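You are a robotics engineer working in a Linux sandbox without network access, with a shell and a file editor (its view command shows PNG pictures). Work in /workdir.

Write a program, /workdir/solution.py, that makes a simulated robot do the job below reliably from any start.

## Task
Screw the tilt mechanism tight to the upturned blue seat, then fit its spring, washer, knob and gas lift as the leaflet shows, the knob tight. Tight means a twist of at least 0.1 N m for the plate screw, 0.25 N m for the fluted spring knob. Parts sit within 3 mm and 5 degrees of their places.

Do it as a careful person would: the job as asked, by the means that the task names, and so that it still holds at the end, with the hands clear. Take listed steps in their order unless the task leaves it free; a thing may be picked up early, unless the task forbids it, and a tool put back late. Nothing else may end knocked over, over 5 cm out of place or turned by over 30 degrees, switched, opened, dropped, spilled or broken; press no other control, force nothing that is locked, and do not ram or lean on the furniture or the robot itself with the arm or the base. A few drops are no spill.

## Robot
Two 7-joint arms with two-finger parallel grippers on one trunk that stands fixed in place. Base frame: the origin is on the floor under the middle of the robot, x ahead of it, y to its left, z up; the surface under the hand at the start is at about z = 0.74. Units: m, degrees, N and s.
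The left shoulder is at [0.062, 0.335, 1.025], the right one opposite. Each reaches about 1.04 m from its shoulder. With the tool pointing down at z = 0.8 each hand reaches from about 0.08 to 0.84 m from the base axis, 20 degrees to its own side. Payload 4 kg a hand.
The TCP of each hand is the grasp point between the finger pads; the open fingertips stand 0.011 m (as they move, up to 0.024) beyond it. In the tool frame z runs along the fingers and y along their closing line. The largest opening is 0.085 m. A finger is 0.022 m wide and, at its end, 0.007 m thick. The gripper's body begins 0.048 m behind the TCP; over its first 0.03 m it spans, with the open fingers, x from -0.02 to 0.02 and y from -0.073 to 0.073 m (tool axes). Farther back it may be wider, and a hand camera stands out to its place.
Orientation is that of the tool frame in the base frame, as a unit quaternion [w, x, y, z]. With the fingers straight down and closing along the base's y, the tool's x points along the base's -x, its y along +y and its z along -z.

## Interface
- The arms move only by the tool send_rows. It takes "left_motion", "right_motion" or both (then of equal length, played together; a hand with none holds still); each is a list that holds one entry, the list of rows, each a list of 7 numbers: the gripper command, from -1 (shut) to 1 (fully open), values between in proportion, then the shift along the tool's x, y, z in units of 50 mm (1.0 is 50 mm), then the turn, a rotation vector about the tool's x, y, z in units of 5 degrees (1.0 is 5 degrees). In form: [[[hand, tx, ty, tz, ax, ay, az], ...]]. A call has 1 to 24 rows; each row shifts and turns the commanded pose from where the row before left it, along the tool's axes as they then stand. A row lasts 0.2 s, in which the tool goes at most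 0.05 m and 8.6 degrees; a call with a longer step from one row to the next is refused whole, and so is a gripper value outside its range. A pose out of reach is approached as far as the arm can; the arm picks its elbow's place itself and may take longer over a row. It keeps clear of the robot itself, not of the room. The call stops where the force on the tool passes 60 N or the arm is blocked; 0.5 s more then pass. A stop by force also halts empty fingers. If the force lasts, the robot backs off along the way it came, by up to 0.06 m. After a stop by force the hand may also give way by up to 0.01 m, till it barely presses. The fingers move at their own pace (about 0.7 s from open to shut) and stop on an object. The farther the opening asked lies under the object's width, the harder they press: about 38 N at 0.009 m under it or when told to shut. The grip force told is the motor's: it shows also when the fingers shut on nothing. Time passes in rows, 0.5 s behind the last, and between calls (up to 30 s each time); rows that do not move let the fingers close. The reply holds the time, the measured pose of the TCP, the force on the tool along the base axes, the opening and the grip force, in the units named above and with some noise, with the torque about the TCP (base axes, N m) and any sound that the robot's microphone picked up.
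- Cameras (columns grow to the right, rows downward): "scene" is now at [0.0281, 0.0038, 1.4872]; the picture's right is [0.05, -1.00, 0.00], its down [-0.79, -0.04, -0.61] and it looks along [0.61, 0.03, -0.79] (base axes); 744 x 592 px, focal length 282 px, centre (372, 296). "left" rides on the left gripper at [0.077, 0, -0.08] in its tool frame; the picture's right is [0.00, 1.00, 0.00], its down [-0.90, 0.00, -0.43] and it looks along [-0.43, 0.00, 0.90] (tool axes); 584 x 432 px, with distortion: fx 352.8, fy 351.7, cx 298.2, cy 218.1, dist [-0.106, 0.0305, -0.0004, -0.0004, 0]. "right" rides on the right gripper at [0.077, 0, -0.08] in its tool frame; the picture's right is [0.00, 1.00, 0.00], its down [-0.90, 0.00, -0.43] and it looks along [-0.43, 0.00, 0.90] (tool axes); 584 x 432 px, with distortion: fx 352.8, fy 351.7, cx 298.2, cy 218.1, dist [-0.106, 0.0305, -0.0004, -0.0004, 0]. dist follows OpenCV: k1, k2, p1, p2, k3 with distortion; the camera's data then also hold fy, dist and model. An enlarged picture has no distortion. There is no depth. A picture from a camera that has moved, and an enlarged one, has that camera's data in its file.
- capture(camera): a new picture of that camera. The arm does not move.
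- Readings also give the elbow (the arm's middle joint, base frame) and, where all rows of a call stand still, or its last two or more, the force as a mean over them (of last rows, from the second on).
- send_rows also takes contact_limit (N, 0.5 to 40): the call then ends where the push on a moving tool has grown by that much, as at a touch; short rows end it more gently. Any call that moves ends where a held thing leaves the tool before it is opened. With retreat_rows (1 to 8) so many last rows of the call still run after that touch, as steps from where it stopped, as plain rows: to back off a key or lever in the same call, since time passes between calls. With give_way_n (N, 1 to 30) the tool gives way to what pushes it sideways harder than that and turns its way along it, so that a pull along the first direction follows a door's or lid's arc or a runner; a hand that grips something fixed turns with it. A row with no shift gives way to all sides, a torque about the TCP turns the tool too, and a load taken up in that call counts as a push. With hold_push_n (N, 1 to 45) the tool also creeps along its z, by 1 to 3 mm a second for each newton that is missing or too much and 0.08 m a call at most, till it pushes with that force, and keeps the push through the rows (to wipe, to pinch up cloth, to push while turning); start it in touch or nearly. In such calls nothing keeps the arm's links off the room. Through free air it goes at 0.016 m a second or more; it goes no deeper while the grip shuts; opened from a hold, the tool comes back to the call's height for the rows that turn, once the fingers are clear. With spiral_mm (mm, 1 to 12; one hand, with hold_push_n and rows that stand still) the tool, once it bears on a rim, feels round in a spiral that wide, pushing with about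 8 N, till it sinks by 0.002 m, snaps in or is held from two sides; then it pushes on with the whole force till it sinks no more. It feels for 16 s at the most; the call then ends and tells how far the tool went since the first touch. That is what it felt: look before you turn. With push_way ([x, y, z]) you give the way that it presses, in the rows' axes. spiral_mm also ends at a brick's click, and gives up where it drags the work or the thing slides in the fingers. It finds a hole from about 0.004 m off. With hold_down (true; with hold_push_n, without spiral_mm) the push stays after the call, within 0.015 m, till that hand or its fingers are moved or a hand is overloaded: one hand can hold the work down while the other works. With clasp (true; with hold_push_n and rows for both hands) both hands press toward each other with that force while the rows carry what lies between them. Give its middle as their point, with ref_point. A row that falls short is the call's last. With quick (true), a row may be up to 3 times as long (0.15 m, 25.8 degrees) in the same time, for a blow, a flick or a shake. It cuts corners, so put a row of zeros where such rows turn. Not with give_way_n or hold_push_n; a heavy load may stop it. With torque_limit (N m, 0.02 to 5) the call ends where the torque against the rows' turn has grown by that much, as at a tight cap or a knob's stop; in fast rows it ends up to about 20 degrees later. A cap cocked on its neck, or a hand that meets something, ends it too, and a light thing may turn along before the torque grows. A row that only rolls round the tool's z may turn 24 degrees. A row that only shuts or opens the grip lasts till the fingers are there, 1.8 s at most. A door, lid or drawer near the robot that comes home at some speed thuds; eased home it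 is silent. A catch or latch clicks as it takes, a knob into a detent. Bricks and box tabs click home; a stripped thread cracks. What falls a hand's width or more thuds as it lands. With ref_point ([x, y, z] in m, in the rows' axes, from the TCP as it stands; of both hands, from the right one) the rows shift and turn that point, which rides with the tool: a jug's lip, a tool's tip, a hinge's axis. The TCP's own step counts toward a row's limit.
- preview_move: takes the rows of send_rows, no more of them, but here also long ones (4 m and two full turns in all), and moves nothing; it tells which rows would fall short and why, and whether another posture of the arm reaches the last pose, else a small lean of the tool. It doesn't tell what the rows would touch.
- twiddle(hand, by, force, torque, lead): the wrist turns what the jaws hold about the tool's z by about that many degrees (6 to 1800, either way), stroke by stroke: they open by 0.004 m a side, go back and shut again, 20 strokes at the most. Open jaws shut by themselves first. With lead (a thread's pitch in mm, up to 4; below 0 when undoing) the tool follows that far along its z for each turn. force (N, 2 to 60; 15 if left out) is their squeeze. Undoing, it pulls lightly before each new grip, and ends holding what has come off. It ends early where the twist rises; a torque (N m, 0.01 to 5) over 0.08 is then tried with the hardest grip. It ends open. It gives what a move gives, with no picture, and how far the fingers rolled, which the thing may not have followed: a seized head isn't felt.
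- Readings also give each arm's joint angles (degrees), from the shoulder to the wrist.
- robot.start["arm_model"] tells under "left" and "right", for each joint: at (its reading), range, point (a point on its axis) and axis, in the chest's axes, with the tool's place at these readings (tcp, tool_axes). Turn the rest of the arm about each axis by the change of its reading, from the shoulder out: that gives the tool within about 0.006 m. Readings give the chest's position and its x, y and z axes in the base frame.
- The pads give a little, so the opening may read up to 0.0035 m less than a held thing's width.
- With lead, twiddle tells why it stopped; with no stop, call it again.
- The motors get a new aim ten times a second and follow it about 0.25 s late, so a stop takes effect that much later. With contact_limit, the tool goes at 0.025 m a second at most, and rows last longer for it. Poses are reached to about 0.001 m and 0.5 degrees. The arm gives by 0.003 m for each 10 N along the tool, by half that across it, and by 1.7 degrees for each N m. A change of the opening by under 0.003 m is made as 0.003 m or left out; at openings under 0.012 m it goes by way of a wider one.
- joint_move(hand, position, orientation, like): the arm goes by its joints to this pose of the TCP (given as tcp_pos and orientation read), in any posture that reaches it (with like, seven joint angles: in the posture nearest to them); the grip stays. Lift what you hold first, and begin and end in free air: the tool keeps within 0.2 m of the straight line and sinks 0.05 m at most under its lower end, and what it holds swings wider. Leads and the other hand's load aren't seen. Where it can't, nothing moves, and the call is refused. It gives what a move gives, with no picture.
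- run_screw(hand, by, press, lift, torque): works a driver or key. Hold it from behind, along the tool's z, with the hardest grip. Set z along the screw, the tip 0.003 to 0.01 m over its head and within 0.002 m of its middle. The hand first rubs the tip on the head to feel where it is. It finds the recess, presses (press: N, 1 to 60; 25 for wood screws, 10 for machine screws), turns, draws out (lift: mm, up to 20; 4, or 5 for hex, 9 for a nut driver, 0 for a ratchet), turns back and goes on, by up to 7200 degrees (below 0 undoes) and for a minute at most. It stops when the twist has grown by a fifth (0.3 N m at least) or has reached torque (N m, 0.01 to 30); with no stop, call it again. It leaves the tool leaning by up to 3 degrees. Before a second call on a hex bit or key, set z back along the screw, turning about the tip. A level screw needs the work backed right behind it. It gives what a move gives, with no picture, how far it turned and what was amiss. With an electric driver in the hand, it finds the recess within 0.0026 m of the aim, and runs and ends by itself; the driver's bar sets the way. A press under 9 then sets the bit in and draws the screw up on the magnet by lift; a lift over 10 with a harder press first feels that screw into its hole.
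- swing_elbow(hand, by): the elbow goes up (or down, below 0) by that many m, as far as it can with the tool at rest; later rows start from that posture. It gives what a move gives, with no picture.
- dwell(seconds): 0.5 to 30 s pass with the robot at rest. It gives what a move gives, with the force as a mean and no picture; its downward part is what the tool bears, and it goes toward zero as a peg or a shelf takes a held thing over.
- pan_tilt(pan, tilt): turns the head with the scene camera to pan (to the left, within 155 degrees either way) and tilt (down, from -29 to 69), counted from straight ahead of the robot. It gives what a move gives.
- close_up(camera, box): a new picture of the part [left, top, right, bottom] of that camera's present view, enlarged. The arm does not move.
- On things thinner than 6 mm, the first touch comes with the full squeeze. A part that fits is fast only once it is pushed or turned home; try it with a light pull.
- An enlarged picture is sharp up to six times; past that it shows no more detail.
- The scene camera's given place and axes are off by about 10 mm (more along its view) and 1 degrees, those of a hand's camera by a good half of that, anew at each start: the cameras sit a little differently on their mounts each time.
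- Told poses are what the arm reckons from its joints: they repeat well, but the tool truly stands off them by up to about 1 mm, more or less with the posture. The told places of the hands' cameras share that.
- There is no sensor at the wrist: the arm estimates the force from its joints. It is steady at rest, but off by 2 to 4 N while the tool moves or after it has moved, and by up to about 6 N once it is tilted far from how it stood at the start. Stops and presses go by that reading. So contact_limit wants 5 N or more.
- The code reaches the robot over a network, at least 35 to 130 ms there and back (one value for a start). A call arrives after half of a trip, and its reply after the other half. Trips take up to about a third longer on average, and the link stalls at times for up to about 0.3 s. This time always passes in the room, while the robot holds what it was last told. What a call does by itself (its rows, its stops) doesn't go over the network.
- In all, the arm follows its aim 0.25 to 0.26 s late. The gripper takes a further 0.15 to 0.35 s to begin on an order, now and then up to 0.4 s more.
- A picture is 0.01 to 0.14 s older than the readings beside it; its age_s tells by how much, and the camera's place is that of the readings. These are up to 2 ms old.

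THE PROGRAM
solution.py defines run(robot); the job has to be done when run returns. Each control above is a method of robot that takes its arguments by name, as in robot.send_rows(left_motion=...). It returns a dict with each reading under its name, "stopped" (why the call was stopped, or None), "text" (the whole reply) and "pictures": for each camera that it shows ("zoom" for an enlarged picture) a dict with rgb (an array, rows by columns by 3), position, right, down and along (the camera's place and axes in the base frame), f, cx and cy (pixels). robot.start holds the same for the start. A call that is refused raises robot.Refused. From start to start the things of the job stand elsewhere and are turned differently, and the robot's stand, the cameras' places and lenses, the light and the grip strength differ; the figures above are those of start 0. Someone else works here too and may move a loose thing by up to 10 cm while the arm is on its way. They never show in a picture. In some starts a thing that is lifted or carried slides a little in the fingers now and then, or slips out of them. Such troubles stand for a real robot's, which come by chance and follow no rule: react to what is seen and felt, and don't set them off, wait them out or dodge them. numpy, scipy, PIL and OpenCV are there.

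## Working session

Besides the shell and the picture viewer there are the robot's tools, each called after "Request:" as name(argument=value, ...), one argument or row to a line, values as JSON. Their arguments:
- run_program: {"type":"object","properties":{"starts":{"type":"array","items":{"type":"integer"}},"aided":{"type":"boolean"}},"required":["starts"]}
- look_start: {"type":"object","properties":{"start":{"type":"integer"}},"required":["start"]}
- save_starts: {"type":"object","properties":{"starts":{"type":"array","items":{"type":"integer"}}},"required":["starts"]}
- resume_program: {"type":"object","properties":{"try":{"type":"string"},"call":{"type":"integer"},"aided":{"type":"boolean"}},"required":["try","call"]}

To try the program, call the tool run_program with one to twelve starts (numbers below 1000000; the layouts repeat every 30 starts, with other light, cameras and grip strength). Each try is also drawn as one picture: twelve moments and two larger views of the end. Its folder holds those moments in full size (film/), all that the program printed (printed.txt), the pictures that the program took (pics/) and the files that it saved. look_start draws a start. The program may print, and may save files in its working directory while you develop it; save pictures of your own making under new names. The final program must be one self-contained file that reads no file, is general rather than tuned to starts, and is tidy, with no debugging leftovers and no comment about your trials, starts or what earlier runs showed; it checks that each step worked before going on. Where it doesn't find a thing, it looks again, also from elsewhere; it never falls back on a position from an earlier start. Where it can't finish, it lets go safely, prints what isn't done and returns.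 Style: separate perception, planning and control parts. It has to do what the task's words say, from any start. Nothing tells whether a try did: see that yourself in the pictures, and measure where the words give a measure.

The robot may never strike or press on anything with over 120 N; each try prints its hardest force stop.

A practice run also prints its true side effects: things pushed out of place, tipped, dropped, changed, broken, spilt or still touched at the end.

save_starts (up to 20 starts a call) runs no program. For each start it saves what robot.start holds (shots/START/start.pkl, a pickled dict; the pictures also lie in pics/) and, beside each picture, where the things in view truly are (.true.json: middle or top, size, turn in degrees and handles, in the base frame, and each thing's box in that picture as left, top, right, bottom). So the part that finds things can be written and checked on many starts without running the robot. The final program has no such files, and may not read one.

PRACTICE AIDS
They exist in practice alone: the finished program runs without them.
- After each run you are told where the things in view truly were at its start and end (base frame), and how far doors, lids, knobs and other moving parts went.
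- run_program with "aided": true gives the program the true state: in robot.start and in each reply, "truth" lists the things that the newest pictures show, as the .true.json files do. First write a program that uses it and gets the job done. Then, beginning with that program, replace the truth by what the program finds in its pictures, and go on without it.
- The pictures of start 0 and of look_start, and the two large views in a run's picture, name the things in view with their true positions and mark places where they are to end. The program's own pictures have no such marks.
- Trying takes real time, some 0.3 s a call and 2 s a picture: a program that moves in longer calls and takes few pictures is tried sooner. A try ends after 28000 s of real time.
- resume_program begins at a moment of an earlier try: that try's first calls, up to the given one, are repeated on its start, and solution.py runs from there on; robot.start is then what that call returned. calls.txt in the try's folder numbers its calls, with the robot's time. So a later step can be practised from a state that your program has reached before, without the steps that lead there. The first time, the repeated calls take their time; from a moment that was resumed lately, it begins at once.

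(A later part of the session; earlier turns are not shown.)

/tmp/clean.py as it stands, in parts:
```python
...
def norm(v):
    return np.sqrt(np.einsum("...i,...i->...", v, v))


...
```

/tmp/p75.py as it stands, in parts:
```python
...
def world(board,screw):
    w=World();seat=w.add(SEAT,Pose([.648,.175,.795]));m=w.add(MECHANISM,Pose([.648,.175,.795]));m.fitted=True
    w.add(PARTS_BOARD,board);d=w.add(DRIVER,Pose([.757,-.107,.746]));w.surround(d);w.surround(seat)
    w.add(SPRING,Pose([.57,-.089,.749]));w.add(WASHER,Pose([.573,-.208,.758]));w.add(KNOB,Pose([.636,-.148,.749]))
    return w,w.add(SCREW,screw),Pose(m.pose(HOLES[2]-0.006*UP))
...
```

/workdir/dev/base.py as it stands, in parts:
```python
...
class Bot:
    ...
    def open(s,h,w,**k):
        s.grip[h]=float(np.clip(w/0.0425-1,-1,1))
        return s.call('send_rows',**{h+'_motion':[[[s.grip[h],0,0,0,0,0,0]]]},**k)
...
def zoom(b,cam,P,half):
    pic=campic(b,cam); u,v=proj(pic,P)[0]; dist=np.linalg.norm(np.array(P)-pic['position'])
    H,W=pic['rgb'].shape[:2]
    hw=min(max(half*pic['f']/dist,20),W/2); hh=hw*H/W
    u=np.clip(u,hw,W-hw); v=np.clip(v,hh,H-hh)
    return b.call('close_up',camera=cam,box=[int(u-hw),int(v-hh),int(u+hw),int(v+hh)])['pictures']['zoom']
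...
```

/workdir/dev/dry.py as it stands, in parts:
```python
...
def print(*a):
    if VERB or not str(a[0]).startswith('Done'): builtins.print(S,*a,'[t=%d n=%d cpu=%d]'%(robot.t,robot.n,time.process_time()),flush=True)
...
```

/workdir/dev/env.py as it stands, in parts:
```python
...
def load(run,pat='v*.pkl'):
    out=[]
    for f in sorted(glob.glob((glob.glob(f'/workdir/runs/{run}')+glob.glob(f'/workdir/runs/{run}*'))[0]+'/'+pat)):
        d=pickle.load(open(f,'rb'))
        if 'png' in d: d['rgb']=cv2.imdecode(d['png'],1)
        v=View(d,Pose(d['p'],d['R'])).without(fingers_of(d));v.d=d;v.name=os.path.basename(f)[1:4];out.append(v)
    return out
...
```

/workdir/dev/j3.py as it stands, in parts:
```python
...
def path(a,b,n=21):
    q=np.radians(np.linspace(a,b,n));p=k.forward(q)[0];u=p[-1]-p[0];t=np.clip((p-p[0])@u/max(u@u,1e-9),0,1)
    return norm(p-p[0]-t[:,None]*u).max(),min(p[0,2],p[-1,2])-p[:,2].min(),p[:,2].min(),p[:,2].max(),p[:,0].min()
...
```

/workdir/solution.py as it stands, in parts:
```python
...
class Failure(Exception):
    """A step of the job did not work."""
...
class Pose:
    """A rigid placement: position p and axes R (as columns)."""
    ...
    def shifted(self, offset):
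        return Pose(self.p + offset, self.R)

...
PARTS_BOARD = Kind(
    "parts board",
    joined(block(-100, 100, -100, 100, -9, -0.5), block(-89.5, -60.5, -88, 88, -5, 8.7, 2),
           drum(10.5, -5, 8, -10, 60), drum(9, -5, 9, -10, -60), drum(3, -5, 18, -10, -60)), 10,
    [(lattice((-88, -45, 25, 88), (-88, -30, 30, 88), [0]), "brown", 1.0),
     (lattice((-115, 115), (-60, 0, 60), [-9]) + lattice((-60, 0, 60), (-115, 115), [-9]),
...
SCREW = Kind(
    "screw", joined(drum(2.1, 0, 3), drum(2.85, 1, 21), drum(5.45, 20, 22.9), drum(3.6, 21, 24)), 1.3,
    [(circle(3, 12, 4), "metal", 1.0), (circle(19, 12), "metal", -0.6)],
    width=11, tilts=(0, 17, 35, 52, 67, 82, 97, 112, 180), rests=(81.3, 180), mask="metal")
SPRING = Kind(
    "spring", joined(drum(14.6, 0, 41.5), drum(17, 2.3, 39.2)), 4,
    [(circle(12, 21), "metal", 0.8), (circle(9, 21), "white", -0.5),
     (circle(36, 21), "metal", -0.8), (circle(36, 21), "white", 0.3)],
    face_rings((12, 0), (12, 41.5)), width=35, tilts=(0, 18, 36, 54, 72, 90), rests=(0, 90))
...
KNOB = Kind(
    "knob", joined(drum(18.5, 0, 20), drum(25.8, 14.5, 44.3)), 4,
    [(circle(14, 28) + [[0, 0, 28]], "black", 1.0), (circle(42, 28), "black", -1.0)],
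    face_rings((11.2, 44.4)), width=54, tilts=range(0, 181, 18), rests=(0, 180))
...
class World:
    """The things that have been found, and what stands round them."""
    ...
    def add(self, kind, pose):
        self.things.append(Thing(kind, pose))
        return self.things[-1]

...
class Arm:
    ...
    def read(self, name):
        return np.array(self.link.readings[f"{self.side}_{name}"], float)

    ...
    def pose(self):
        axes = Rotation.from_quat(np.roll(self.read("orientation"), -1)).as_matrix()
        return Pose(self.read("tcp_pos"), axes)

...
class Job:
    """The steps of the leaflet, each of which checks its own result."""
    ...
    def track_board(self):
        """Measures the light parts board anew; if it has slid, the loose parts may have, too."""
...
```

```bash
cd /workdir && cat > /tmp/u.py <<'EOF'
exec(open('/workdir/solution.py').read())
for shift,fail in ((0.004,False),(0.001,False),(0.05,True)):
    j=Job.__new__(Job);j.world=World();j.board=j.world.add(PARTS_BOARD,Pose([.578,-.149,.749]))
    T=[j.world.add(k,Pose([.5,0,.75])) for k in (SCREW,SCREW,SPRING,KNOB)]
    for t in T: t.sure=True
    T[0].fitted=True
    def locate(side,thing,*a):
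        thing.pose=thing.pose.shifted(shift*X)
        if fail: raise Failure('x')
    j.locate=locate;j.track_board();print(shift,fail,j.board.pose.p,[t.sure for t in T])
EOF
python3 /tmp/u.py; mkdir -p old/v057 && cp src/*.py old/v057/ && cp solution.py old/solution_v057.py; md5sum solution.py; diff old/solution_v055.py solution.py
```

```text
0.004 False [ 0.582 -0.149  0.749] [True, False, False, False]
0.001 False [ 0.579 -0.149  0.749] [True, True, True, True]
0.05 True [ 0.578 -0.149  0.749] [True, True, True, True]
0915ddbf63181a703100fc004507105d  solution.py
2481a2482,2492
>     def track_board(self):
>         """Measures the light parts board anew; if it has slid, the loose parts may have, too."""
>         before = self.board.pose
>         try:
>             self.locate("right", self.board, 0.3, 15)
>         except Failure:
>             self.board.pose = before
>         if norm(self.board.pose(RACK_HOLES) - before(RACK_HOLES)).max() > 2 * MM:
>             for thing in itertools.chain(*map(self.loose, LOOSE_PARTS)):
>                 thing.sure = False
> 
2483a2495,2496
>         if any(thing.failed and not thing.sure for thing in self.loose(kind)):
>             self.track_board()
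```

Request:
run_program(
  starts=[75],
)

```text
start 75: the program ran to its end; ended at 1696 s after 1250 calls; force stops 0; side effects: none; picture: runs/057_start75/film.png
truly, at the start (base frame, m): blue task seat middle [0.648, 0.175, 0.767], turned -90.0 degrees; small tilt mechanism middle [0.614, 0.514, 0.798], turned -89.0 degrees; tilt spring middle [0.568, -0.089, 0.77], turned -90.0 degrees; spring washer middle [0.568, -0.209, 0.762], turned -90.0 degrees; short gas lift middle [0.759, 0.462, 0.871], turned -89.0 degrees; plate screw middle [0.641, -0.223, 0.753], turned 176.0 degrees; plate screw middle [0.469, -0.228, 0.744], turned 156.0 degrees; plate screw middle [0.503, -0.171, 0.761], turned -90.0 degrees; plate screw middle [0.474, -0.191, 0.749], turned -118.0 degrees; fluted spring knob middle [0.633, -0.149, 0.771], turned -90.0 degrees; electric cross screwdriver middle [0.756, -0.107, 0.899], turned -90.0 degrees; knob board middle [0.578, -0.149, 0.753], turned -90.0 degrees; cross screwdriver middle [0.757, -0.193, 0.841], turned -90.0 degrees; way bar (green end pushed in: it drives in; red: o middle [0.752, -0.107, 0.848], slid to 0.005 (shut -0.005, open 0.005)
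truly, at the end (base frame, m): blue task seat middle [0.648, 0.175, 0.767], turned -90.0 degrees; small tilt mechanism middle [0.688, 0.174, 0.844], turned -90.0 degrees; tilt spring middle [0.648, 0.122, 0.844], turned -90.0 degrees; spring washer middle [0.648, 0.121, 0.868], turned -90.0 degrees; short gas lift middle [0.648, 0.206, 0.945], turned -59.0 degrees; plate screw middle [0.698, 0.262, 0.79], turned 51.0 degrees; plate screw middle [0.72, 0.087, 0.79], turned -87.0 degrees; plate screw middle [0.576, 0.086, 0.79], turned -167.0 degrees; plate screw middle [0.598, 0.261, 0.79], turned 172.0 degrees; fluted spring knob middle [0.648, 0.121, 0.894], turned -109.0 degrees
truly, parts that move: way bar (green end pushed in: it drives in; red: o slides from -5 (shut) to 5 (open) mm: 5 at the start, 5 to 5 on the way, 5 at the end; electric cross screwdriver shaft turns from 0 (shut) to 360 (open) degrees: -0.1 at the start, -7634.8 to -0.1 on the way, -7634.8 at the end
Done: finding the parts.
Done: putting the mechanism on the seat.
Done: finding the small parts.
Done: screwing the mechanism tight.
Done: fitting the spring.
Done: fitting the washer.
Done: fitting the knob.
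Done: tightening the knob.
Done: fitting the gas lift.
```

Request:
run_program(
  starts=[85,86,87,88,89,90,91,92,93,94,95,96],
)

```text
start 85: the program ran to its end; ended at 1522 s after 1144 calls; force stops 0; side effects: none; picture: runs/058_start85/film.png
truly, at the start (base frame, m): blue task seat middle [0.648, 0.105, 0.767], turned -90.0 degrees; small tilt mechanism middle [0.608, 0.438, 0.798], turned -90.0 degrees; tilt spring middle [0.568, -0.16, 0.77], turned -90.0 degrees; spring washer middle [0.568, -0.28, 0.762], turned -90.0 degrees; short gas lift middle [0.753, 0.385, 0.871], turned -90.0 degrees; plate screw middle [0.599, -0.335, 0.744], turned -129.0 degrees; plate screw middle [0.548, -0.219, 0.753], turned 169.0 degrees; plate screw middle [0.519, -0.327, 0.744], turned -62.0 degrees; plate screw middle [0.501, -0.152, 0.761], turned 0.0 degrees; fluted spring knob middle [0.633, -0.22, 0.771], turned -90.0 degrees; knob board middle [0.578, -0.22, 0.753], turned -90.0 degrees; electric cross screwdriver middle [0.766, -0.172, 0.899], turned -89.0 degrees; way bar (green end pushed in: it drives in; red: o middle [0.761, -0.172, 0.848], slid to 0.005 (shut -0.005, open 0.005); cross screwdriver middle [0.768, -0.258, 0.841], turned -89.0 degrees; electric cross screwdriver shaft middle [0.766, -0.172, 0.795], turned to -0.1 degrees (shut 0.0, open 360.0)
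truly, at the end (base frame, m): blue task seat middle [0.648, 0.105, 0.767], turned -90.0 degrees; small tilt mechanism middle [0.688, 0.104, 0.844], turned -90.0 degrees; tilt spring middle [0.648, 0.051, 0.844], turned -90.0 degrees; spring washer middle [0.647, 0.052, 0.868], turned -54.0 degrees; short gas lift middle [0.648, 0.137, 0.945], turned -45.0 degrees; plate screw middle [0.698, 0.192, 0.79], turned 127.0 degrees; plate screw middle [0.598, 0.192, 0.79], turned 176.0 degrees; plate screw middle [0.575, 0.017, 0.79], turned -75.0 degrees; fluted spring knob middle [0.647, 0.051, 0.894], turned -69.0 degrees
truly, parts that move: way bar (green end pushed in: it drives in; red: o slides from -5 (shut) to 5 (open) mm: 5 at the start, 5 to 5 on the way, 5 at the end; electric cross screwdriver shaft turns from 0 (shut) to 360 (open) degrees: -0.1 at the start, -7766.8 to -0.1 on the way, -7766.8 at the end
Done: finding the parts.
Done: putting the mechanism on the seat.
Done: finding the small parts.
Mishap: the right arm was stopped: stopped in row 6 (right hand): the held thing left the tool; the commanded pose is now the measured one.
Done: screwing the mechanism tight.
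Done: fitting the spring.
Done: fitting the washer.
Done: fitting the knob.
Done: tightening the knob.
Done: fitting the gas lift.

start 86: the program ran to its end; ended at 1887 s after 1374 calls; force stops 0; side effects: none; picture: runs/058_start86/film.png
truly, at the start (base frame, m): blue task seat middle [0.683, -0.072, 0.767], turned -90.0 degrees; small tilt mechanism middle [0.639, 0.266, 0.798], turned -92.0 degrees; tilt spring middle [0.601, -0.329, 0.77], turned -88.0 degrees; spring washer middle [0.606, -0.449, 0.762], turned -88.0 degrees; short gas lift middle [0.782, 0.207, 0.871], turned -92.0 degrees; plate screw middle [0.501, -0.311, 0.744], turned -163.0 degrees; plate screw middle [0.66, -0.48, 0.753], turned -108.0 degrees; plate screw middle [0.54, -0.414, 0.761], turned -88.0 degrees; plate screw middle [0.51, -0.503, 0.744], turned -132.0 degrees; fluted spring knob middle [0.669, -0.387, 0.771], turned -88.0 degrees; knob board middle [0.614, -0.389, 0.753], turned -88.0 degrees; electric cross screwdriver middle [0.792, -0.354, 0.899], turned -90.0 degrees; way bar (green end pushed in: it drives in; red: o middle [0.787, -0.354, 0.848], slid to 0.005 (shut -0.005, open 0.005); cross screwdriver middle [0.793, -0.44, 0.841], turned -90.0 degrees
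truly, at the end (base frame, m): blue task seat middle [0.683, -0.072, 0.767], turned -90.0 degrees; small tilt mechanism middle [0.723, -0.073, 0.844], turned -90.0 degrees; tilt spring middle [0.683, -0.126, 0.844], turned 35.0 degrees; spring washer middle [0.683, -0.126, 0.868], turned -88.0 degrees; short gas lift middle [0.683, -0.041, 0.945], turned -122.0 degrees; plate screw middle [0.633, 0.014, 0.79], turned 85.0 degrees; plate screw middle [0.611, -0.161, 0.79], turned -166.0 degrees; plate screw middle [0.733, 0.014, 0.79], turned 68.0 degrees; fluted spring knob middle [0.683, -0.126, 0.894], turned -106.0 degrees
truly, parts that move: way bar (green end pushed in: it drives in; red: o slides from -5 (shut) to 5 (open) mm: 5 at the start, 5 to 5 on the way, 5 at the end; electric cross screwdriver shaft turns from 0 (shut) to 360 (open) degrees: -0.1 at the start, -7661.7 to -0.1 on the way, -7661.7 at the end
Done: finding the parts.
Done: putting the mechanism on the seat.
Done: finding the small parts.
Done: screwing the mechanism tight.
Mishap: the right arm was stopped: stopped in row 2 (right hand): the held thing left the tool; the commanded pose is now the measured one.
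Mishap: the spring is not where it was.
Done: fitting the spring.
Done: fitting the washer.
Done: fitting the knob.
Done: tightening the knob.
Done: fitting the gas lift.

start 87: the program ran to its end; ended at 2264 s after 1656 calls; force stops 0; side effects: none; picture: runs/058_start87/film.png
truly, at the start (base frame, m): blue task seat middle [0.648, -0.037, 0.767], turned -90.0 degrees; small tilt mechanism middle [0.608, 0.296, 0.798], turned -90.0 degrees; tilt spring middle [0.568, -0.301, 0.77], turned -90.0 degrees; spring washer middle [0.568, -0.421, 0.762], turned -90.0 degrees; short gas lift middle [0.753, 0.243, 0.871], turned -90.0 degrees; plate screw middle [0.482, -0.477, 0.744], turned -90.0 degrees; plate screw middle [0.537, -0.467, 0.749], turned -125.0 degrees; plate screw middle [0.503, -0.383, 0.761], turned -90.0 degrees; plate screw middle [0.479, -0.257, 0.749], turned 93.0 degrees; fluted spring knob middle [0.633, -0.361, 0.771], turned -90.0 degrees; electric cross screwdriver middle [0.756, -0.319, 0.899], turned -90.0 degrees; knob board middle [0.578, -0.361, 0.753], turned -90.0 degrees; mechanism board middle [0.638, 0.298, 0.764], turned -90.0 degrees; cross screwdriver middle [0.757, -0.405, 0.841], turned -90.0 degrees
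truly, at the end (base frame, m): blue task seat middle [0.648, -0.037, 0.767], turned -90.0 degrees; small tilt mechanism middle [0.688, -0.038, 0.844], turned -90.0 degrees; tilt spring middle [0.648, -0.09, 0.844], turned -106.0 degrees; spring washer middle [0.648, -0.09, 0.868], turned -122.0 degrees; short gas lift middle [0.648, -0.005, 0.945], turned -121.0 degrees; plate screw middle [0.598, 0.05, 0.79], turned 86.0 degrees; plate screw middle [0.576, -0.125, 0.79], turned 172.0 degrees; plate screw middle [0.698, 0.05, 0.79], turned 115.0 degrees; fluted spring knob middle [0.648, -0.09, 0.894], turned -104.0 degrees; knob board middle [0.577, -0.361, 0.753], turned -90.0 degrees
truly, parts that move: way bar (green end pushed in: it drives in; red: o slides from -5 (shut) to 5 (open) mm: 5 at the start, 5 to 5 on the way, 5 at the end; electric cross screwdriver shaft turns from 0 (shut) to 360 (open) degrees: -0.1 at the start, -7751.1 to -0.1 on the way, -7751.1 at the end
Done: finding the parts.
Mishap: the mechanism's holes do not meet the seat's.
Done: putting the mechanism on the seat.
Done: finding the small parts.
Mishap: the screw is not where it was.
Done: screwing the mechanism tight.
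Done: fitting the spring.
Mishap: the washer is not where it was.
Done: fitting the washer.
Done: fitting the knob.
Done: tightening the knob.
Done: fitting the gas lift.

start 88: the program ran to its end; ended at 1514 s after 1124 calls; force stops 0; side effects: none; picture: runs/058_start88/film.png
truly, at the start (base frame, m): blue task seat middle [0.648, 0.105, 0.767], turned -90.0 degrees; small tilt mechanism middle [0.608, 0.438, 0.798], turned -90.0 degrees; tilt spring middle [0.596, -0.367, 0.757], turned -175.0 degrees; spring washer middle [0.568, -0.28, 0.762], turned -90.0 degrees; short gas lift middle [0.753, 0.385, 0.871], turned -90.0 degrees; plate screw middle [0.481, -0.125, 0.752], turned -179.0 degrees; plate screw middle [0.521, -0.332, 0.752], turned -117.0 degrees; plate screw middle [0.529, -0.172, 0.753], turned -95.0 degrees; plate screw middle [0.55, -0.192, 0.753], turned -175.0 degrees; fluted spring knob middle [0.633, -0.22, 0.771], turned -90.0 degrees; knob board middle [0.578, -0.22, 0.753], turned -90.0 degrees; electric cross screwdriver middle [0.767, -0.164, 0.899], turned -98.0 degrees; cross screwdriver middle [0.756, -0.249, 0.841], turned -98.0 degrees; way bar (green end pushed in: it drives in; red: o middle [0.763, -0.163, 0.848], slid to 0.005 (shut -0.005, open 0.005); electric cross screwdriver shaft middle [0.768, -0.164, 0.795], turned to -0.1 degrees (shut 0.0, open 360.0); tool block middle [0.762, -0.206, 0.775], turned -98.0 degrees
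truly, at the end (base frame, m): blue task seat middle [0.648, 0.105, 0.767], turned -90.0 degrees; small tilt mechanism middle [0.688, 0.105, 0.844], turned -90.0 degrees; tilt spring middle [0.649, 0.051, 0.844], turned 179.0 degrees; spring washer middle [0.648, 0.052, 0.868], turned -59.0 degrees; short gas lift middle [0.648, 0.136, 0.945], turned -45.0 degrees; plate screw middle [0.72, 0.016, 0.79], turned 145.0 degrees; plate screw middle [0.598, 0.191, 0.79], turned 166.0 degrees; plate screw middle [0.698, 0.191, 0.79], turned 162.0 degrees; plate screw middle [0.576, 0.016, 0.79], turned 147.0 degrees; fluted spring knob middle [0.648, 0.051, 0.894], turned -44.0 degrees
truly, parts that move: way bar (green end pushed in: it drives in; red: o slides from -5 (shut) to 5 (open) mm: 5 at the start, 5 to 5 on the way, 5 at the end; electric cross screwdriver shaft turns from 0 (shut) to 360 (open) degrees: -0.1 at the start, -7686 to -0.1 on the way, -7686 at the end
Done: finding the parts.
Done: putting the mechanism on the seat.
Done: finding the small parts.
Done: screwing the mechanism tight.
Done: fitting the spring.
Done: fitting the washer.
Done: fitting the knob.
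Done: tightening the knob.
Done: fitting the gas lift.

start 89: the program ran to its end; ended at 1371 s after 1036 calls; force stops 0; side effects: none; picture: runs/058_start89/film.png
truly, at the start (base frame, m): blue task seat middle [0.648, 0.105, 0.767], turned -90.0 degrees; small tilt mechanism middle [0.608, 0.438, 0.798], turned -90.0 degrees; tilt spring middle [0.565, -0.154, 0.77], turned -88.0 degrees; spring washer middle [0.569, -0.273, 0.762], turned -88.0 degrees; short gas lift middle [0.753, 0.385, 0.871], turned -90.0 degrees; plate screw middle [0.472, -0.282, 0.749], turned -159.0 degrees; plate screw middle [0.472, -0.173, 0.75], turned -156.0 degrees; plate screw middle [0.631, -0.296, 0.753], turned -49.0 degrees; plate screw middle [0.456, -0.228, 0.744], turned 12.0 degrees; fluted spring knob middle [0.632, -0.212, 0.771], turned -88.0 degrees; knob board middle [0.577, -0.213, 0.753], turned -88.0 degrees; electric cross screwdriver middle [0.756, -0.178, 0.899], turned -90.0 degrees; way bar (green end pushed in: it drives in; red: o middle [0.752, -0.178, 0.848], slid to 0.005 (shut -0.005, open 0.005); cross screwdriver middle [0.757, -0.264, 0.841], turned -90.0 degrees; electric cross screwdriver shaft middle [0.757, -0.178, 0.795], turned to -0.1 degrees (shut 0.0, open 360.0); tool block middle [0.757, -0.22, 0.775], turned -90.0 degrees
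truly, at the end (base frame, m): blue task seat middle [0.648, 0.105, 0.767], turned -90.0 degrees; small tilt mechanism middle [0.688, 0.105, 0.844], turned -90.0 degrees; tilt spring middle [0.648, 0.051, 0.844], turned -88.0 degrees; spring washer middle [0.647, 0.051, 0.868], turned 46.0 degrees; short gas lift middle [0.648, 0.137, 0.945], turned -45.0 degrees; plate screw middle [0.598, 0.192, 0.79], turned 81.0 degrees; plate screw middle [0.698, 0.192, 0.79], turned 140.0 degrees; plate screw middle [0.576, 0.017, 0.79], turned -178.0 degrees; fluted spring knob middle [0.648, 0.052, 0.894], turned -39.0 degrees
truly, parts that move: way bar (green end pushed in: it drives in; red: o slides from -5 (shut) to 5 (open) mm: 5 at the start, 5 to 5 on the way, 5 at the end; electric cross screwdriver shaft turns from 0 (shut) to 360 (open) degrees: -0.1 at the start, -7603.9 to -0.1 on the way, -7603.9 at the end
Done: finding the parts.
Done: putting the mechanism on the seat.
Done: finding the small parts.
Done: screwing the mechanism tight.
Done: fitting the spring.
Done: fitting the washer.
Done: fitting the knob.
Done: tightening the knob.
Done: fitting the gas lift.

start 90: the program ran to its end; ended at 2225 s after 1607 calls; force stops 0; side effects: none; picture: runs/058_start90/film.png
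truly, at the start (base frame, m): blue task seat middle [0.648, -0.037, 0.767], turned -90.0 degrees; small tilt mechanism middle [0.608, 0.296, 0.798], turned -90.0 degrees; tilt spring middle [0.568, -0.301, 0.77], turned -90.0 degrees; spring washer middle [0.568, -0.421, 0.762], turned -90.0 degrees; short gas lift middle [0.753, 0.243, 0.871], turned -90.0 degrees; plate screw middle [0.473, -0.363, 0.75], turned 166.0 degrees; plate screw middle [0.515, -0.475, 0.744], turned 64.0 degrees; plate screw middle [0.549, -0.474, 0.744], turned -102.0 degrees; plate screw middle [0.469, -0.454, 0.744], turned -148.0 degrees; fluted spring knob middle [0.633, -0.361, 0.771], turned -90.0 degrees
truly, at the end (base frame, m): blue task seat middle [0.647, -0.037, 0.767], turned -90.0 degrees; small tilt mechanism middle [0.688, -0.037, 0.844], turned -90.0 degrees; tilt spring middle [0.648, -0.09, 0.844], turned -90.0 degrees; spring washer middle [0.647, -0.09, 0.868], turned -90.0 degrees; short gas lift middle [0.647, -0.005, 0.945], turned -102.0 degrees; plate screw middle [0.698, 0.049, 0.79], turned -105.0 degrees; plate screw middle [0.575, -0.125, 0.79], turned 139.0 degrees; plate screw middle [0.598, 0.05, 0.79], turned -175.0 degrees; fluted spring knob middle [0.647, -0.09, 0.894], turned -117.0 degrees; knob board middle [0.578, -0.361, 0.753], turned -90.0 degrees
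truly, parts that move: way bar (green end pushed in: it drives in; red: o slides from -5 (shut) to 5 (open) mm: 5 at the start, 5 to 5 on the way, 5 at the end; electric cross screwdriver shaft turns from 0 (shut) to 360 (open) degrees: -0.1 at the start, -8816.5 to -0.1 on the way, -8816.5 at the end
Done: finding the parts.
Done: putting the mechanism on the seat.
Done: finding the small parts.
Mishap: the right arm was stopped: stopped in row 6 (right hand): the held thing left the tool; the commanded pose is now the measured one.
Done: screwing the mechanism tight.
Done: fitting the spring.
Done: fitting the washer.
Done: fitting the knob.
Done: tightening the knob.
Mishap: the gas lift has turned in the fingers.
Done: fitting the gas lift.

start 91: the program ran to its end; ended at 1771 s after 1188 calls; force stops 0; side effects: none; picture: runs/058_start91/film.png
truly, at the start (base frame, m): blue task seat middle [0.648, -0.037, 0.767], turned -90.0 degrees; small tilt mechanism middle [0.608, 0.296, 0.798], turned -90.0 degrees; tilt spring middle [0.568, -0.301, 0.77], turned -90.0 degrees; spring washer middle [0.568, -0.421, 0.762], turned -90.0 degrees; short gas lift middle [0.753, 0.243, 0.871], turned -90.0 degrees; plate screw middle [0.513, -0.459, 0.753], turned -129.0 degrees; plate screw middle [0.597, -0.467, 0.749], turned -122.0 degrees; plate screw middle [0.466, -0.465, 0.744], turned -152.0 degrees; plate screw middle [0.528, -0.325, 0.753], turned -64.0 degrees; fluted spring knob middle [0.633, -0.361, 0.771], turned -90.0 degrees; mechanism board middle [0.638, 0.298, 0.764], turned -90.0 degrees
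truly, at the end (base frame, m): blue task seat middle [0.648, -0.037, 0.767], turned -90.0 degrees; small tilt mechanism middle [0.688, -0.037, 0.844], turned -90.0 degrees; tilt spring middle [0.649, -0.09, 0.844], turned -90.0 degrees; spring washer middle [0.648, -0.09, 0.868], turned -90.0 degrees; short gas lift middle [0.648, -0.005, 0.945], turned -120.0 degrees; plate screw middle [0.576, -0.125, 0.79], turned 98.0 degrees; plate screw middle [0.698, 0.049, 0.79], turned -165.0 degrees; plate screw middle [0.598, 0.05, 0.79], turned -110.0 degrees; fluted spring knob middle [0.648, -0.09, 0.894], turned -102.0 degrees; knob board middle [0.578, -0.361, 0.753], turned -90.0 degrees
truly, parts that move: way bar (green end pushed in: it drives in; red: o slides from -5 (shut) to 5 (open) mm: 5 at the start, 5 to 5 on the way, 5 at the end; electric cross screwdriver shaft turns from 0 (shut) to 360 (open) degrees: -0.1 at the start, -7785.6 to -0.1 on the way, -7785.6 at the end
Done: finding the parts.
Done: putting the mechanism on the seat.
Done: finding the small parts.
Done: screwing the mechanism tight.
Done: fitting the spring.
Done: fitting the washer.
Done: fitting the knob.
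Done: tightening the knob.
Done: fitting the gas lift.

start 92: the program ran to its end; ended at 1874 s after 1416 calls; force stops 0; side effects: none; picture: runs/058_start92/film.png
truly, at the start (base frame, m): blue task seat middle [0.648, 0.034, 0.767], turned -90.0 degrees; small tilt mechanism middle [0.612, 0.37, 0.798], turned -84.0 degrees; tilt spring middle [0.568, -0.231, 0.77], turned -90.0 degrees; spring washer middle [0.568, -0.351, 0.762], turned -90.0 degrees; short gas lift middle [0.761, 0.332, 0.871], turned -84.0 degrees; plate screw middle [0.615, -0.407, 0.744], turned 74.0 degrees; plate screw middle [0.462, -0.212, 0.744], turned 44.0 degrees; plate screw middle [0.503, -0.356, 0.761], turned 75.0 degrees; plate screw middle [0.661, -0.399, 0.744], turned 112.0 degrees; fluted spring knob middle [0.633, -0.291, 0.771], turned -90.0 degrees; knob board middle [0.578, -0.291, 0.753], turned -90.0 degrees; electric cross screwdriver middle [0.756, -0.248, 0.899], turned -90.0 degrees; way bar (green end pushed in: it drives in; red: o middle [0.752, -0.248, 0.848], slid to 0.005 (shut -0.005, open 0.005); cross screwdriver middle [0.757, -0.334, 0.841], turned -90.0 degrees
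truly, at the end (base frame, m): blue task seat middle [0.649, 0.031, 0.767], turned -91.0 degrees; small tilt mechanism middle [0.689, 0.029, 0.844], turned -91.0 degrees; tilt spring middle [0.647, -0.023, 0.844], turned -60.0 degrees; spring washer middle [0.648, -0.023, 0.868], turned -90.0 degrees; short gas lift middle [0.649, 0.061, 0.945], turned -130.0 degrees; plate screw middle [0.72, -0.058, 0.79], turned -116.0 degrees; plate screw middle [0.7, 0.117, 0.79], turned -89.0 degrees; plate screw middle [0.576, -0.056, 0.79], turned -2.0 degrees; plate screw middle [0.6, 0.119, 0.79], turned -48.0 degrees; fluted spring knob middle [0.648, -0.024, 0.894], turned -115.0 degrees
truly, parts that move: way bar (green end pushed in: it drives in; red: o slides from -5 (shut) to 5 (open) mm: 5 at the start, 5 to 5 on the way, 5 at the end; electric cross screwdriver shaft turns from 0 (shut) to 360 (open) degrees: -0.1 at the start, -16313.8 to -0.1 on the way, -16313.8 at the end
Done: finding the parts.
Done: putting the mechanism on the seat.
Done: finding the small parts.
Done: screwing the mechanism tight.
Done: fitting the spring.
Done: fitting the washer.
Mishap: the right arm fell short by 8 mm.
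While drawing back: the right arm fell short by 6 mm.
Done: fitting the knob.
Done: tightening the knob.
Done: fitting the gas lift.

start 93: the program ran to its end; ended at 1404 s after 992 calls; force stops 0; side effects: none; picture: runs/058_start93/film.png
truly, at the start (base frame, m): blue task seat middle [0.648, 0.034, 0.767], turned -90.0 degrees; small tilt mechanism middle [0.608, 0.367, 0.798], turned -90.0 degrees; tilt spring middle [0.568, -0.231, 0.77], turned -90.0 degrees; spring washer middle [0.568, -0.351, 0.762], turned -90.0 degrees; short gas lift middle [0.753, 0.314, 0.871], turned -90.0 degrees; plate screw middle [0.466, -0.234, 0.744], turned -51.0 degrees; plate screw middle [0.543, -0.304, 0.753], turned -165.0 degrees; plate screw middle [0.503, -0.313, 0.761], turned -90.0 degrees; plate screw middle [0.473, -0.367, 0.749], turned -119.0 degrees; fluted spring knob middle [0.651, -0.446, 0.766], turned 3.0 degrees
truly, at the end (base frame, m): blue task seat middle [0.648, 0.034, 0.767], turned -90.0 degrees; small tilt mechanism middle [0.688, 0.034, 0.844], turned -90.0 degrees; tilt spring middle [0.647, -0.02, 0.844], turned -90.0 degrees; spring washer middle [0.648, -0.019, 0.868], turned -90.0 degrees; short gas lift middle [0.648, 0.066, 0.945], turned -135.0 degrees; plate screw middle [0.598, 0.12, 0.79], turned 31.0 degrees; plate screw middle [0.719, -0.055, 0.79], turned 156.0 degrees; plate screw middle [0.575, -0.055, 0.79], turned -138.0 degrees; plate screw middle [0.698, 0.12, 0.79], turned 157.0 degrees; fluted spring knob middle [0.648, -0.019, 0.894], turned 67.0 degrees
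truly, parts that move: way bar (green end pushed in: it drives in; red: o slides from -5 (shut) to 5 (open) mm: 5 at the start, 5 to 5 on the way, 5 at the end; electric cross screwdriver shaft turns from 0 (shut) to 360 (open) degrees: -0.1 at the start, -7736.2 to -0.1 on the way, -7736.2 at the end
Done: finding the parts.
Done: putting the mechanism on the seat.
Done: finding the small parts.
Done: screwing the mechanism tight.
Done: fitting the spring.
Done: fitting the washer.
Done: fitting the knob.
Done: tightening the knob.
Done: fitting the gas lift.

start 94: the program ran to its end; ended at 1564 s after 1137 calls; force stops 0; side effects: none; picture: runs/058_start94/film.png
truly, at the start (base frame, m): blue task seat middle [0.648, 0.105, 0.767], turned -90.0 degrees; small tilt mechanism middle [0.608, 0.438, 0.798], turned -90.0 degrees; tilt spring middle [0.568, -0.16, 0.77], turned -90.0 degrees; spring washer middle [0.568, -0.28, 0.762], turned -90.0 degrees; short gas lift middle [0.753, 0.385, 0.871], turned -90.0 degrees; plate screw middle [0.471, -0.227, 0.748], turned 130.0 degrees; plate screw middle [0.503, -0.241, 0.761], turned -177.0 degrees; plate screw middle [0.636, -0.307, 0.753], turned -144.0 degrees; plate screw middle [0.503, -0.286, 0.761], turned -90.0 degrees; fluted spring knob middle [0.633, -0.22, 0.771], turned -90.0 degrees; electric cross screwdriver middle [0.756, -0.178, 0.899], turned -90.0 degrees; knob board middle [0.578, -0.22, 0.753], turned -90.0 degrees; mechanism board middle [0.638, 0.44, 0.764], turned -90.0 degrees; way bar (green end pushed in: it drives in; red: o middle [0.752, -0.178, 0.848], slid to 0.005 (shut -0.005, open 0.005); cross screwdriver middle [0.757, -0.264, 0.841], turned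 -90.0 degrees
truly, at the end (base frame, m): blue task seat middle [0.648, 0.104, 0.767], turned -90.0 degrees; small tilt mechanism middle [0.688, 0.104, 0.844], turned -90.0 degrees; tilt spring middle [0.648, 0.05, 0.844], turned -90.0 degrees; spring washer middle [0.647, 0.051, 0.868], turned 15.0 degrees; short gas lift middle [0.648, 0.136, 0.945], turned -45.0 degrees; plate screw middle [0.598, 0.191, 0.79], turned 167.0 degrees; plate screw middle [0.576, 0.016, 0.79], turned 95.0 degrees; plate screw middle [0.698, 0.191, 0.79], turned -174.0 degrees; fluted spring knob middle [0.648, 0.051, 0.894], turned -41.0 degrees
truly, parts that move: way bar (green end pushed in: it drives in; red: o slides from -5 (shut) to 5 (open) mm: 5 at the start, 5 to 5 on the way, 5 at the end; electric cross screwdriver shaft turns from 0 (shut) to 360 (open) degrees: -0.1 at the start, -16324.7 to -0.1 on the way, -16324.7 at the end
Done: finding the parts.
Done: putting the mechanism on the seat.
Done: finding the small parts.
Mishap: the right arm was stopped: stopped in row 3 (right hand): the held thing left the tool; the commanded pose is now the measured one.
Done: screwing the mechanism tight.
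Done: fitting the spring.
Done: fitting the washer.
Done: fitting the knob.
Done: tightening the knob.
Done: fitting the gas lift.

start 95: the program ran to its end; ended at 1875 s after 1396 calls; force stops 0; side effects: none; picture: runs/058_start95/film.png
truly, at the start (base frame, m): blue task seat middle [0.648, 0.105, 0.767], turned -90.0 degrees; small tilt mechanism middle [0.608, 0.438, 0.798], turned -90.0 degrees; tilt spring middle [0.568, -0.16, 0.77], turned -90.0 degrees; spring washer middle [0.568, -0.28, 0.762], turned -90.0 degrees; short gas lift middle [0.753, 0.385, 0.871], turned -90.0 degrees; plate screw middle [0.525, -0.227, 0.753], turned -172.0 degrees; plate screw middle [0.506, -0.328, 0.749], turned -77.0 degrees; plate screw middle [0.531, -0.19, 0.753], turned 91.0 degrees; plate screw middle [0.606, -0.313, 0.753], turned -139.0 degrees; fluted spring knob middle [0.633, -0.22, 0.771], turned -90.0 degrees; knob board middle [0.578, -0.22, 0.753], turned -90.0 degrees; electric cross screwdriver middle [0.756, -0.178, 0.899], turned -90.0 degrees
truly, at the end (base frame, m): blue task seat middle [0.648, 0.105, 0.767], turned -90.0 degrees; small tilt mechanism middle [0.688, 0.103, 0.844], turned -90.0 degrees; tilt spring middle [0.647, 0.051, 0.844], turned -90.0 degrees; spring washer middle [0.648, 0.051, 0.868], turned 141.0 degrees; short gas lift middle [0.647, 0.135, 0.945], turned -45.0 degrees; plate screw middle [0.598, 0.191, 0.79], turned 31.0 degrees; plate screw middle [0.698, 0.191, 0.79], turned 122.0 degrees; plate screw middle [0.72, 0.016, 0.79], turned 143.0 degrees; plate screw middle [0.576, 0.016, 0.79], turned 123.0 degrees; fluted spring knob middle [0.647, 0.051, 0.894], turned -40.0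 degrees
truly, parts that move: way bar (green end pushed in: it drives in; red: o slides from -5 (shut) to 5 (open) mm: 5 at the start, 5 to 5 on the way, 5 at the end; electric cross screwdriver shaft turns from 0 (shut) to 360 (open) degrees: -0.1 at the start, -14356.9 to -0.1 on the way, -14356.9 at the end
Done: finding the parts.
Done: putting the mechanism on the seat.
Done: finding the small parts.
Mishap: the screw was missed.
Mishap: the left arm was stopped: stopped (left hand): the held thing left the tool; the commanded pose is now the measured one.
Mishap: the left arm was stopped: stopped in row 12 (left hand): the held thing left the tool; the commanded pose is now the measured one.
Done: screwing the mechanism tight.
Done: fitting the spring.
Done: fitting the washer.
Done: fitting the knob.
Done: tightening the knob.
Done: fitting the gas lift.

start 96: the program ran to its end; ended at 1795 s after 1298 calls; force stops 0; side effects: none; picture: runs/058_start96/film.png
truly, at the start (base frame, m): blue task seat middle [0.648, 0.105, 0.767], turned -90.0 degrees; small tilt mechanism middle [0.608, 0.438, 0.798], turned -90.0 degrees; tilt spring middle [0.568, -0.16, 0.77], turned -90.0 degrees; spring washer middle [0.568, -0.28, 0.762], turned -90.0 degrees; short gas lift middle [0.753, 0.385, 0.871], turned -90.0 degrees; plate screw middle [0.467, -0.151, 0.744], turned 45.0 degrees; plate screw middle [0.467, -0.216, 0.748], turned 144.0 degrees; plate screw middle [0.69, -0.307, 0.744], turned 7.0 degrees; plate screw middle [0.652, -0.288, 0.753], turned 18.0 degrees; fluted spring knob middle [0.633, -0.22, 0.771], turned -90.0 degrees; electric cross screwdriver middle [0.756, -0.178, 0.899], turned -90.0 degrees; knob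 board middle [0.578, -0.22, 0.753], turned -90.0 degrees; cross screwdriver middle [0.757, -0.264, 0.841], turned -90.0 degrees; way bar (green end pushed in: it drives in; red: o middle [0.752, -0.178, 0.848], slid to 0.005 (shut -0.005, open 0.005); electric cross screwdriver shaft middle [0.757, -0.178, 0.795], turned to -0.1 degrees (shut 0.0, open 360.0); tool block middle [0.757, -0.22, 0.775], turned -90.0 degrees
truly, at the end (base frame, m): blue task seat middle [0.648, 0.102, 0.767], turned -90.0 degrees; small tilt mechanism middle [0.688, 0.101, 0.844], turned -90.0 degrees; tilt spring middle [0.647, 0.048, 0.844], turned -90.0 degrees; spring washer middle [0.646, 0.048, 0.868], turned -91.0 degrees; short gas lift middle [0.648, 0.133, 0.945], turned -45.0 degrees; plate screw middle [0.72, 0.013, 0.79], turned -44.0 degrees; plate screw middle [0.576, 0.014, 0.79], turned 105.0 degrees; plate screw middle [0.598, 0.189, 0.79], turned 4.0 degrees; plate screw middle [0.698, 0.188, 0.79], turned 111.0 degrees; fluted spring knob middle [0.647, 0.048, 0.894], turned -44.0 degrees
truly, parts that move: way bar (green end pushed in: it drives in; red: o slides from -5 (shut) to 5 (open) mm: 5 at the start, 5 to 5 on the way, 5 at the end; electric cross screwdriver shaft turns from 0 (shut) to 360 (open) degrees: -0.1 at the start, -7757.9 to -0.1 on the way, -7757.9 at the end
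Done: finding the parts.
Done: putting the mechanism on the seat.
Done: finding the small parts.
Mishap: something is in the way of the fingers at the screw.
Done: screwing the mechanism tight.
Done: fitting the spring.
Done: fitting the washer.
Done: fitting the knob.
Done: tightening the knob.
Done: fitting the gas lift.
```

```bash
cd /workdir && ls runs/058_start94/film && python3 - <<'EOF'
import cv2,numpy as np
ims=[]
for s in range(85,97):
    im=cv2.imread(f'runs/058_start{s}/film.png')[600:1000,68:572]
    im=cv2.resize(im[60:290,100:440],None,fx=1.4,fy=1.4,interpolation=cv2.INTER_CUBIC);cv2.putText(im,str(s),(4,20),0,0.7,(0,0,255),2);ims.append(im)
cv2.imwrite('pics/s.png',np.vstack([np.hstack(ims[i:i+4]) for i in (0,4,8)]))
EOF
grep -c . runs/058_start94/calls.txt; ls runs/058_start94/pics | wc -l
```

```text
00_0s.png
01_48s.png
02_95s.png
03_156s.png
04_243s.png
05_383s.png
06_544s.png
07_710s.png
08_872s.png
09_1077s.png
10_1329s.png
11_1564s.png
1135
374
```

View /workdir/pics/s.png

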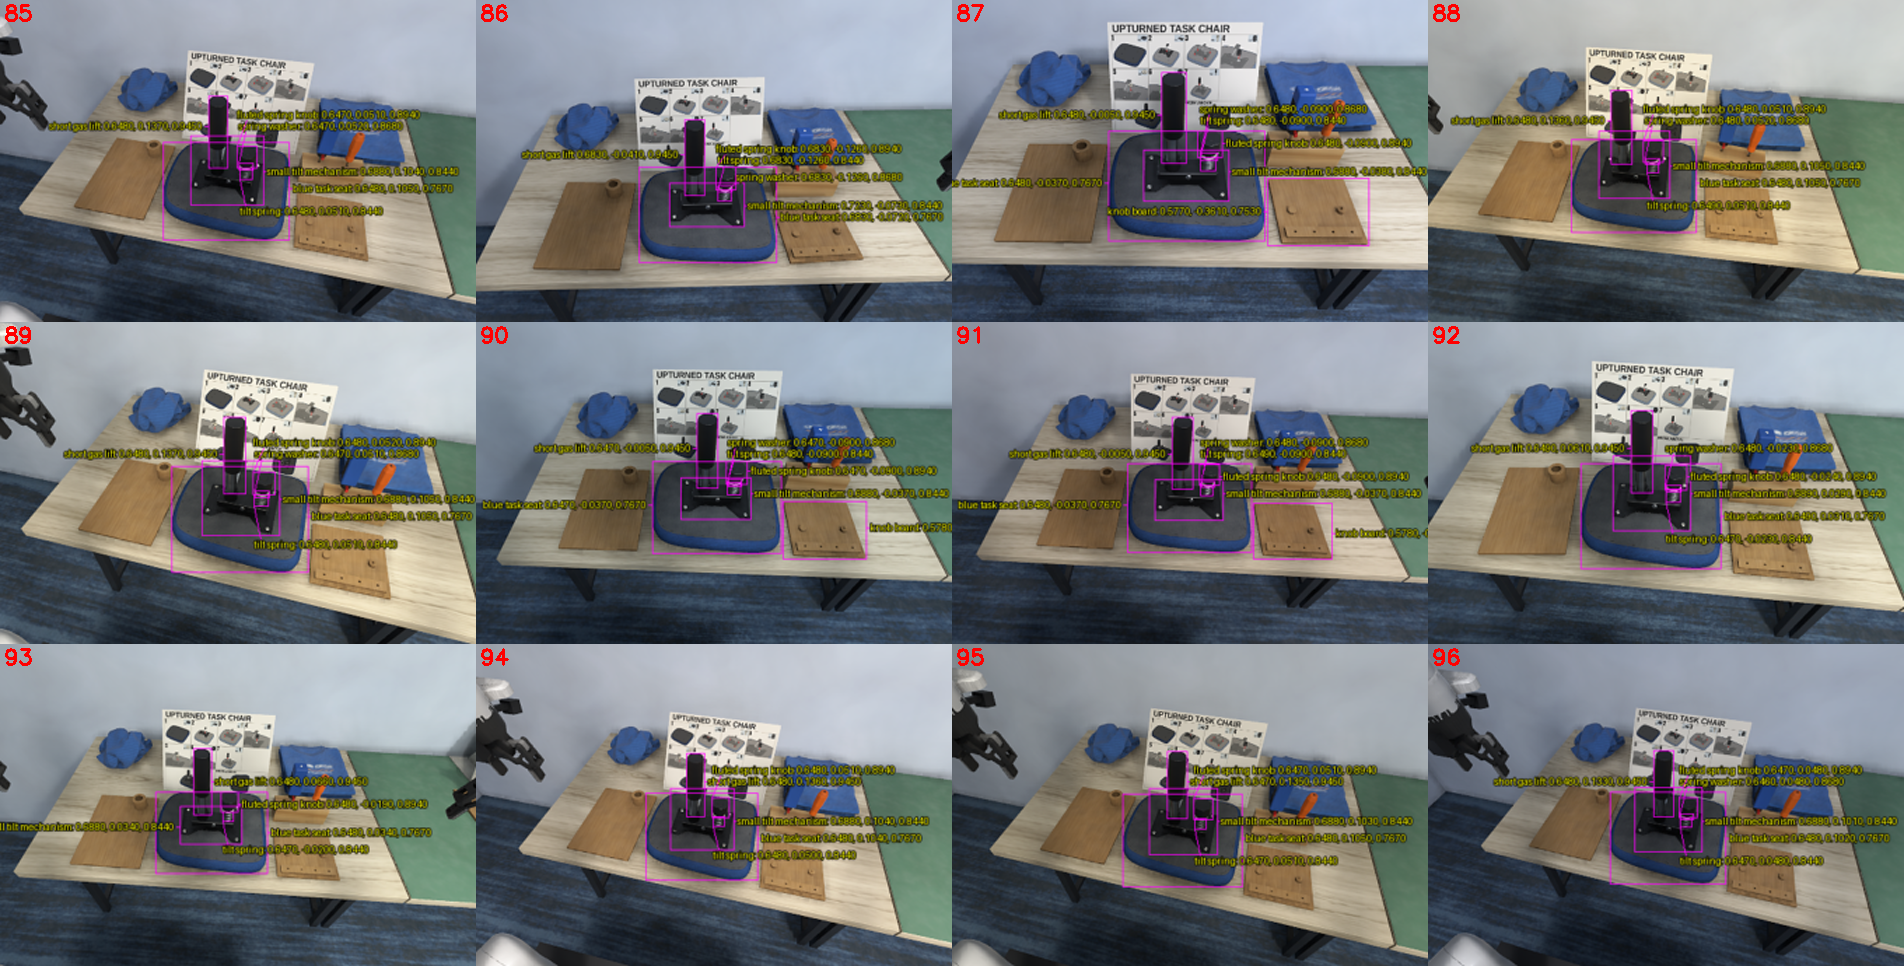

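```bash
cd /workdir && python3 - <<'EOF'
import cv2,numpy as np,glob,json,os
seat={85:(.648,.105),86:(.683,-.072),87:(.648,-.037),89:(.648,.105),90:(.647,-.037),91:(.648,-.037),94:(.648,.104)}
rows=[[],[]]
for s,(x,y) in seat.items():
    P=np.array([x+.072,y-.088,.80]);hits=[]
    for f in sorted(glob.glob(f'runs/058_start{s}/pics/*zoom.json'),key=lambda f:int(os.path.basename(f).split('_')[0])):
        d=json.load(open(f));v=P-d['position'];z=v@d['along']
        if z<=0: continue
        u,w=d['cx']+d['f']*(v@d['right'])/z,d['cy']+d['f']*(v@d['down'])/z
        if abs(u-292)<130 and abs(w-216)<130 and d['f']/z>4000 and np.linalg.norm(v)>0.19: hits.append(f)
    print(s,[os.path.basename(h)[:-10] for h in hits])
    for r,f in zip(rows,(hits[0],hits[-2])):
        im=cv2.imread(f[:-5]+'.png')[56:376,132:452];im=(255*(cv2.resize(im,(270,270))/255.)**.7).astype(np.uint8)
        cv2.putText(im,f'{s}: {os.path.basename(f)[:-10]}',(4,18),0,0.6,(0,255,255),2);r.append(im)
cv2.imwrite('pics/s.png',np.vstack([np.hstack(r) for r in rows]))
EOF
```

```text
85 ['814', '816', '818', '834', '836', '920']
86 ['955', '957', '959', '973', '975']
87 ['1312', '1314', '1316', '1330', '1332']
89 ['687', '689', '691', '711', '713', '800']
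90 ['1079', '1081', '1098', '1100', '1179', '1220']
91 ['877', '879', '895', '897', '1017']
94 ['764', '766', '788', '790', '894']
```

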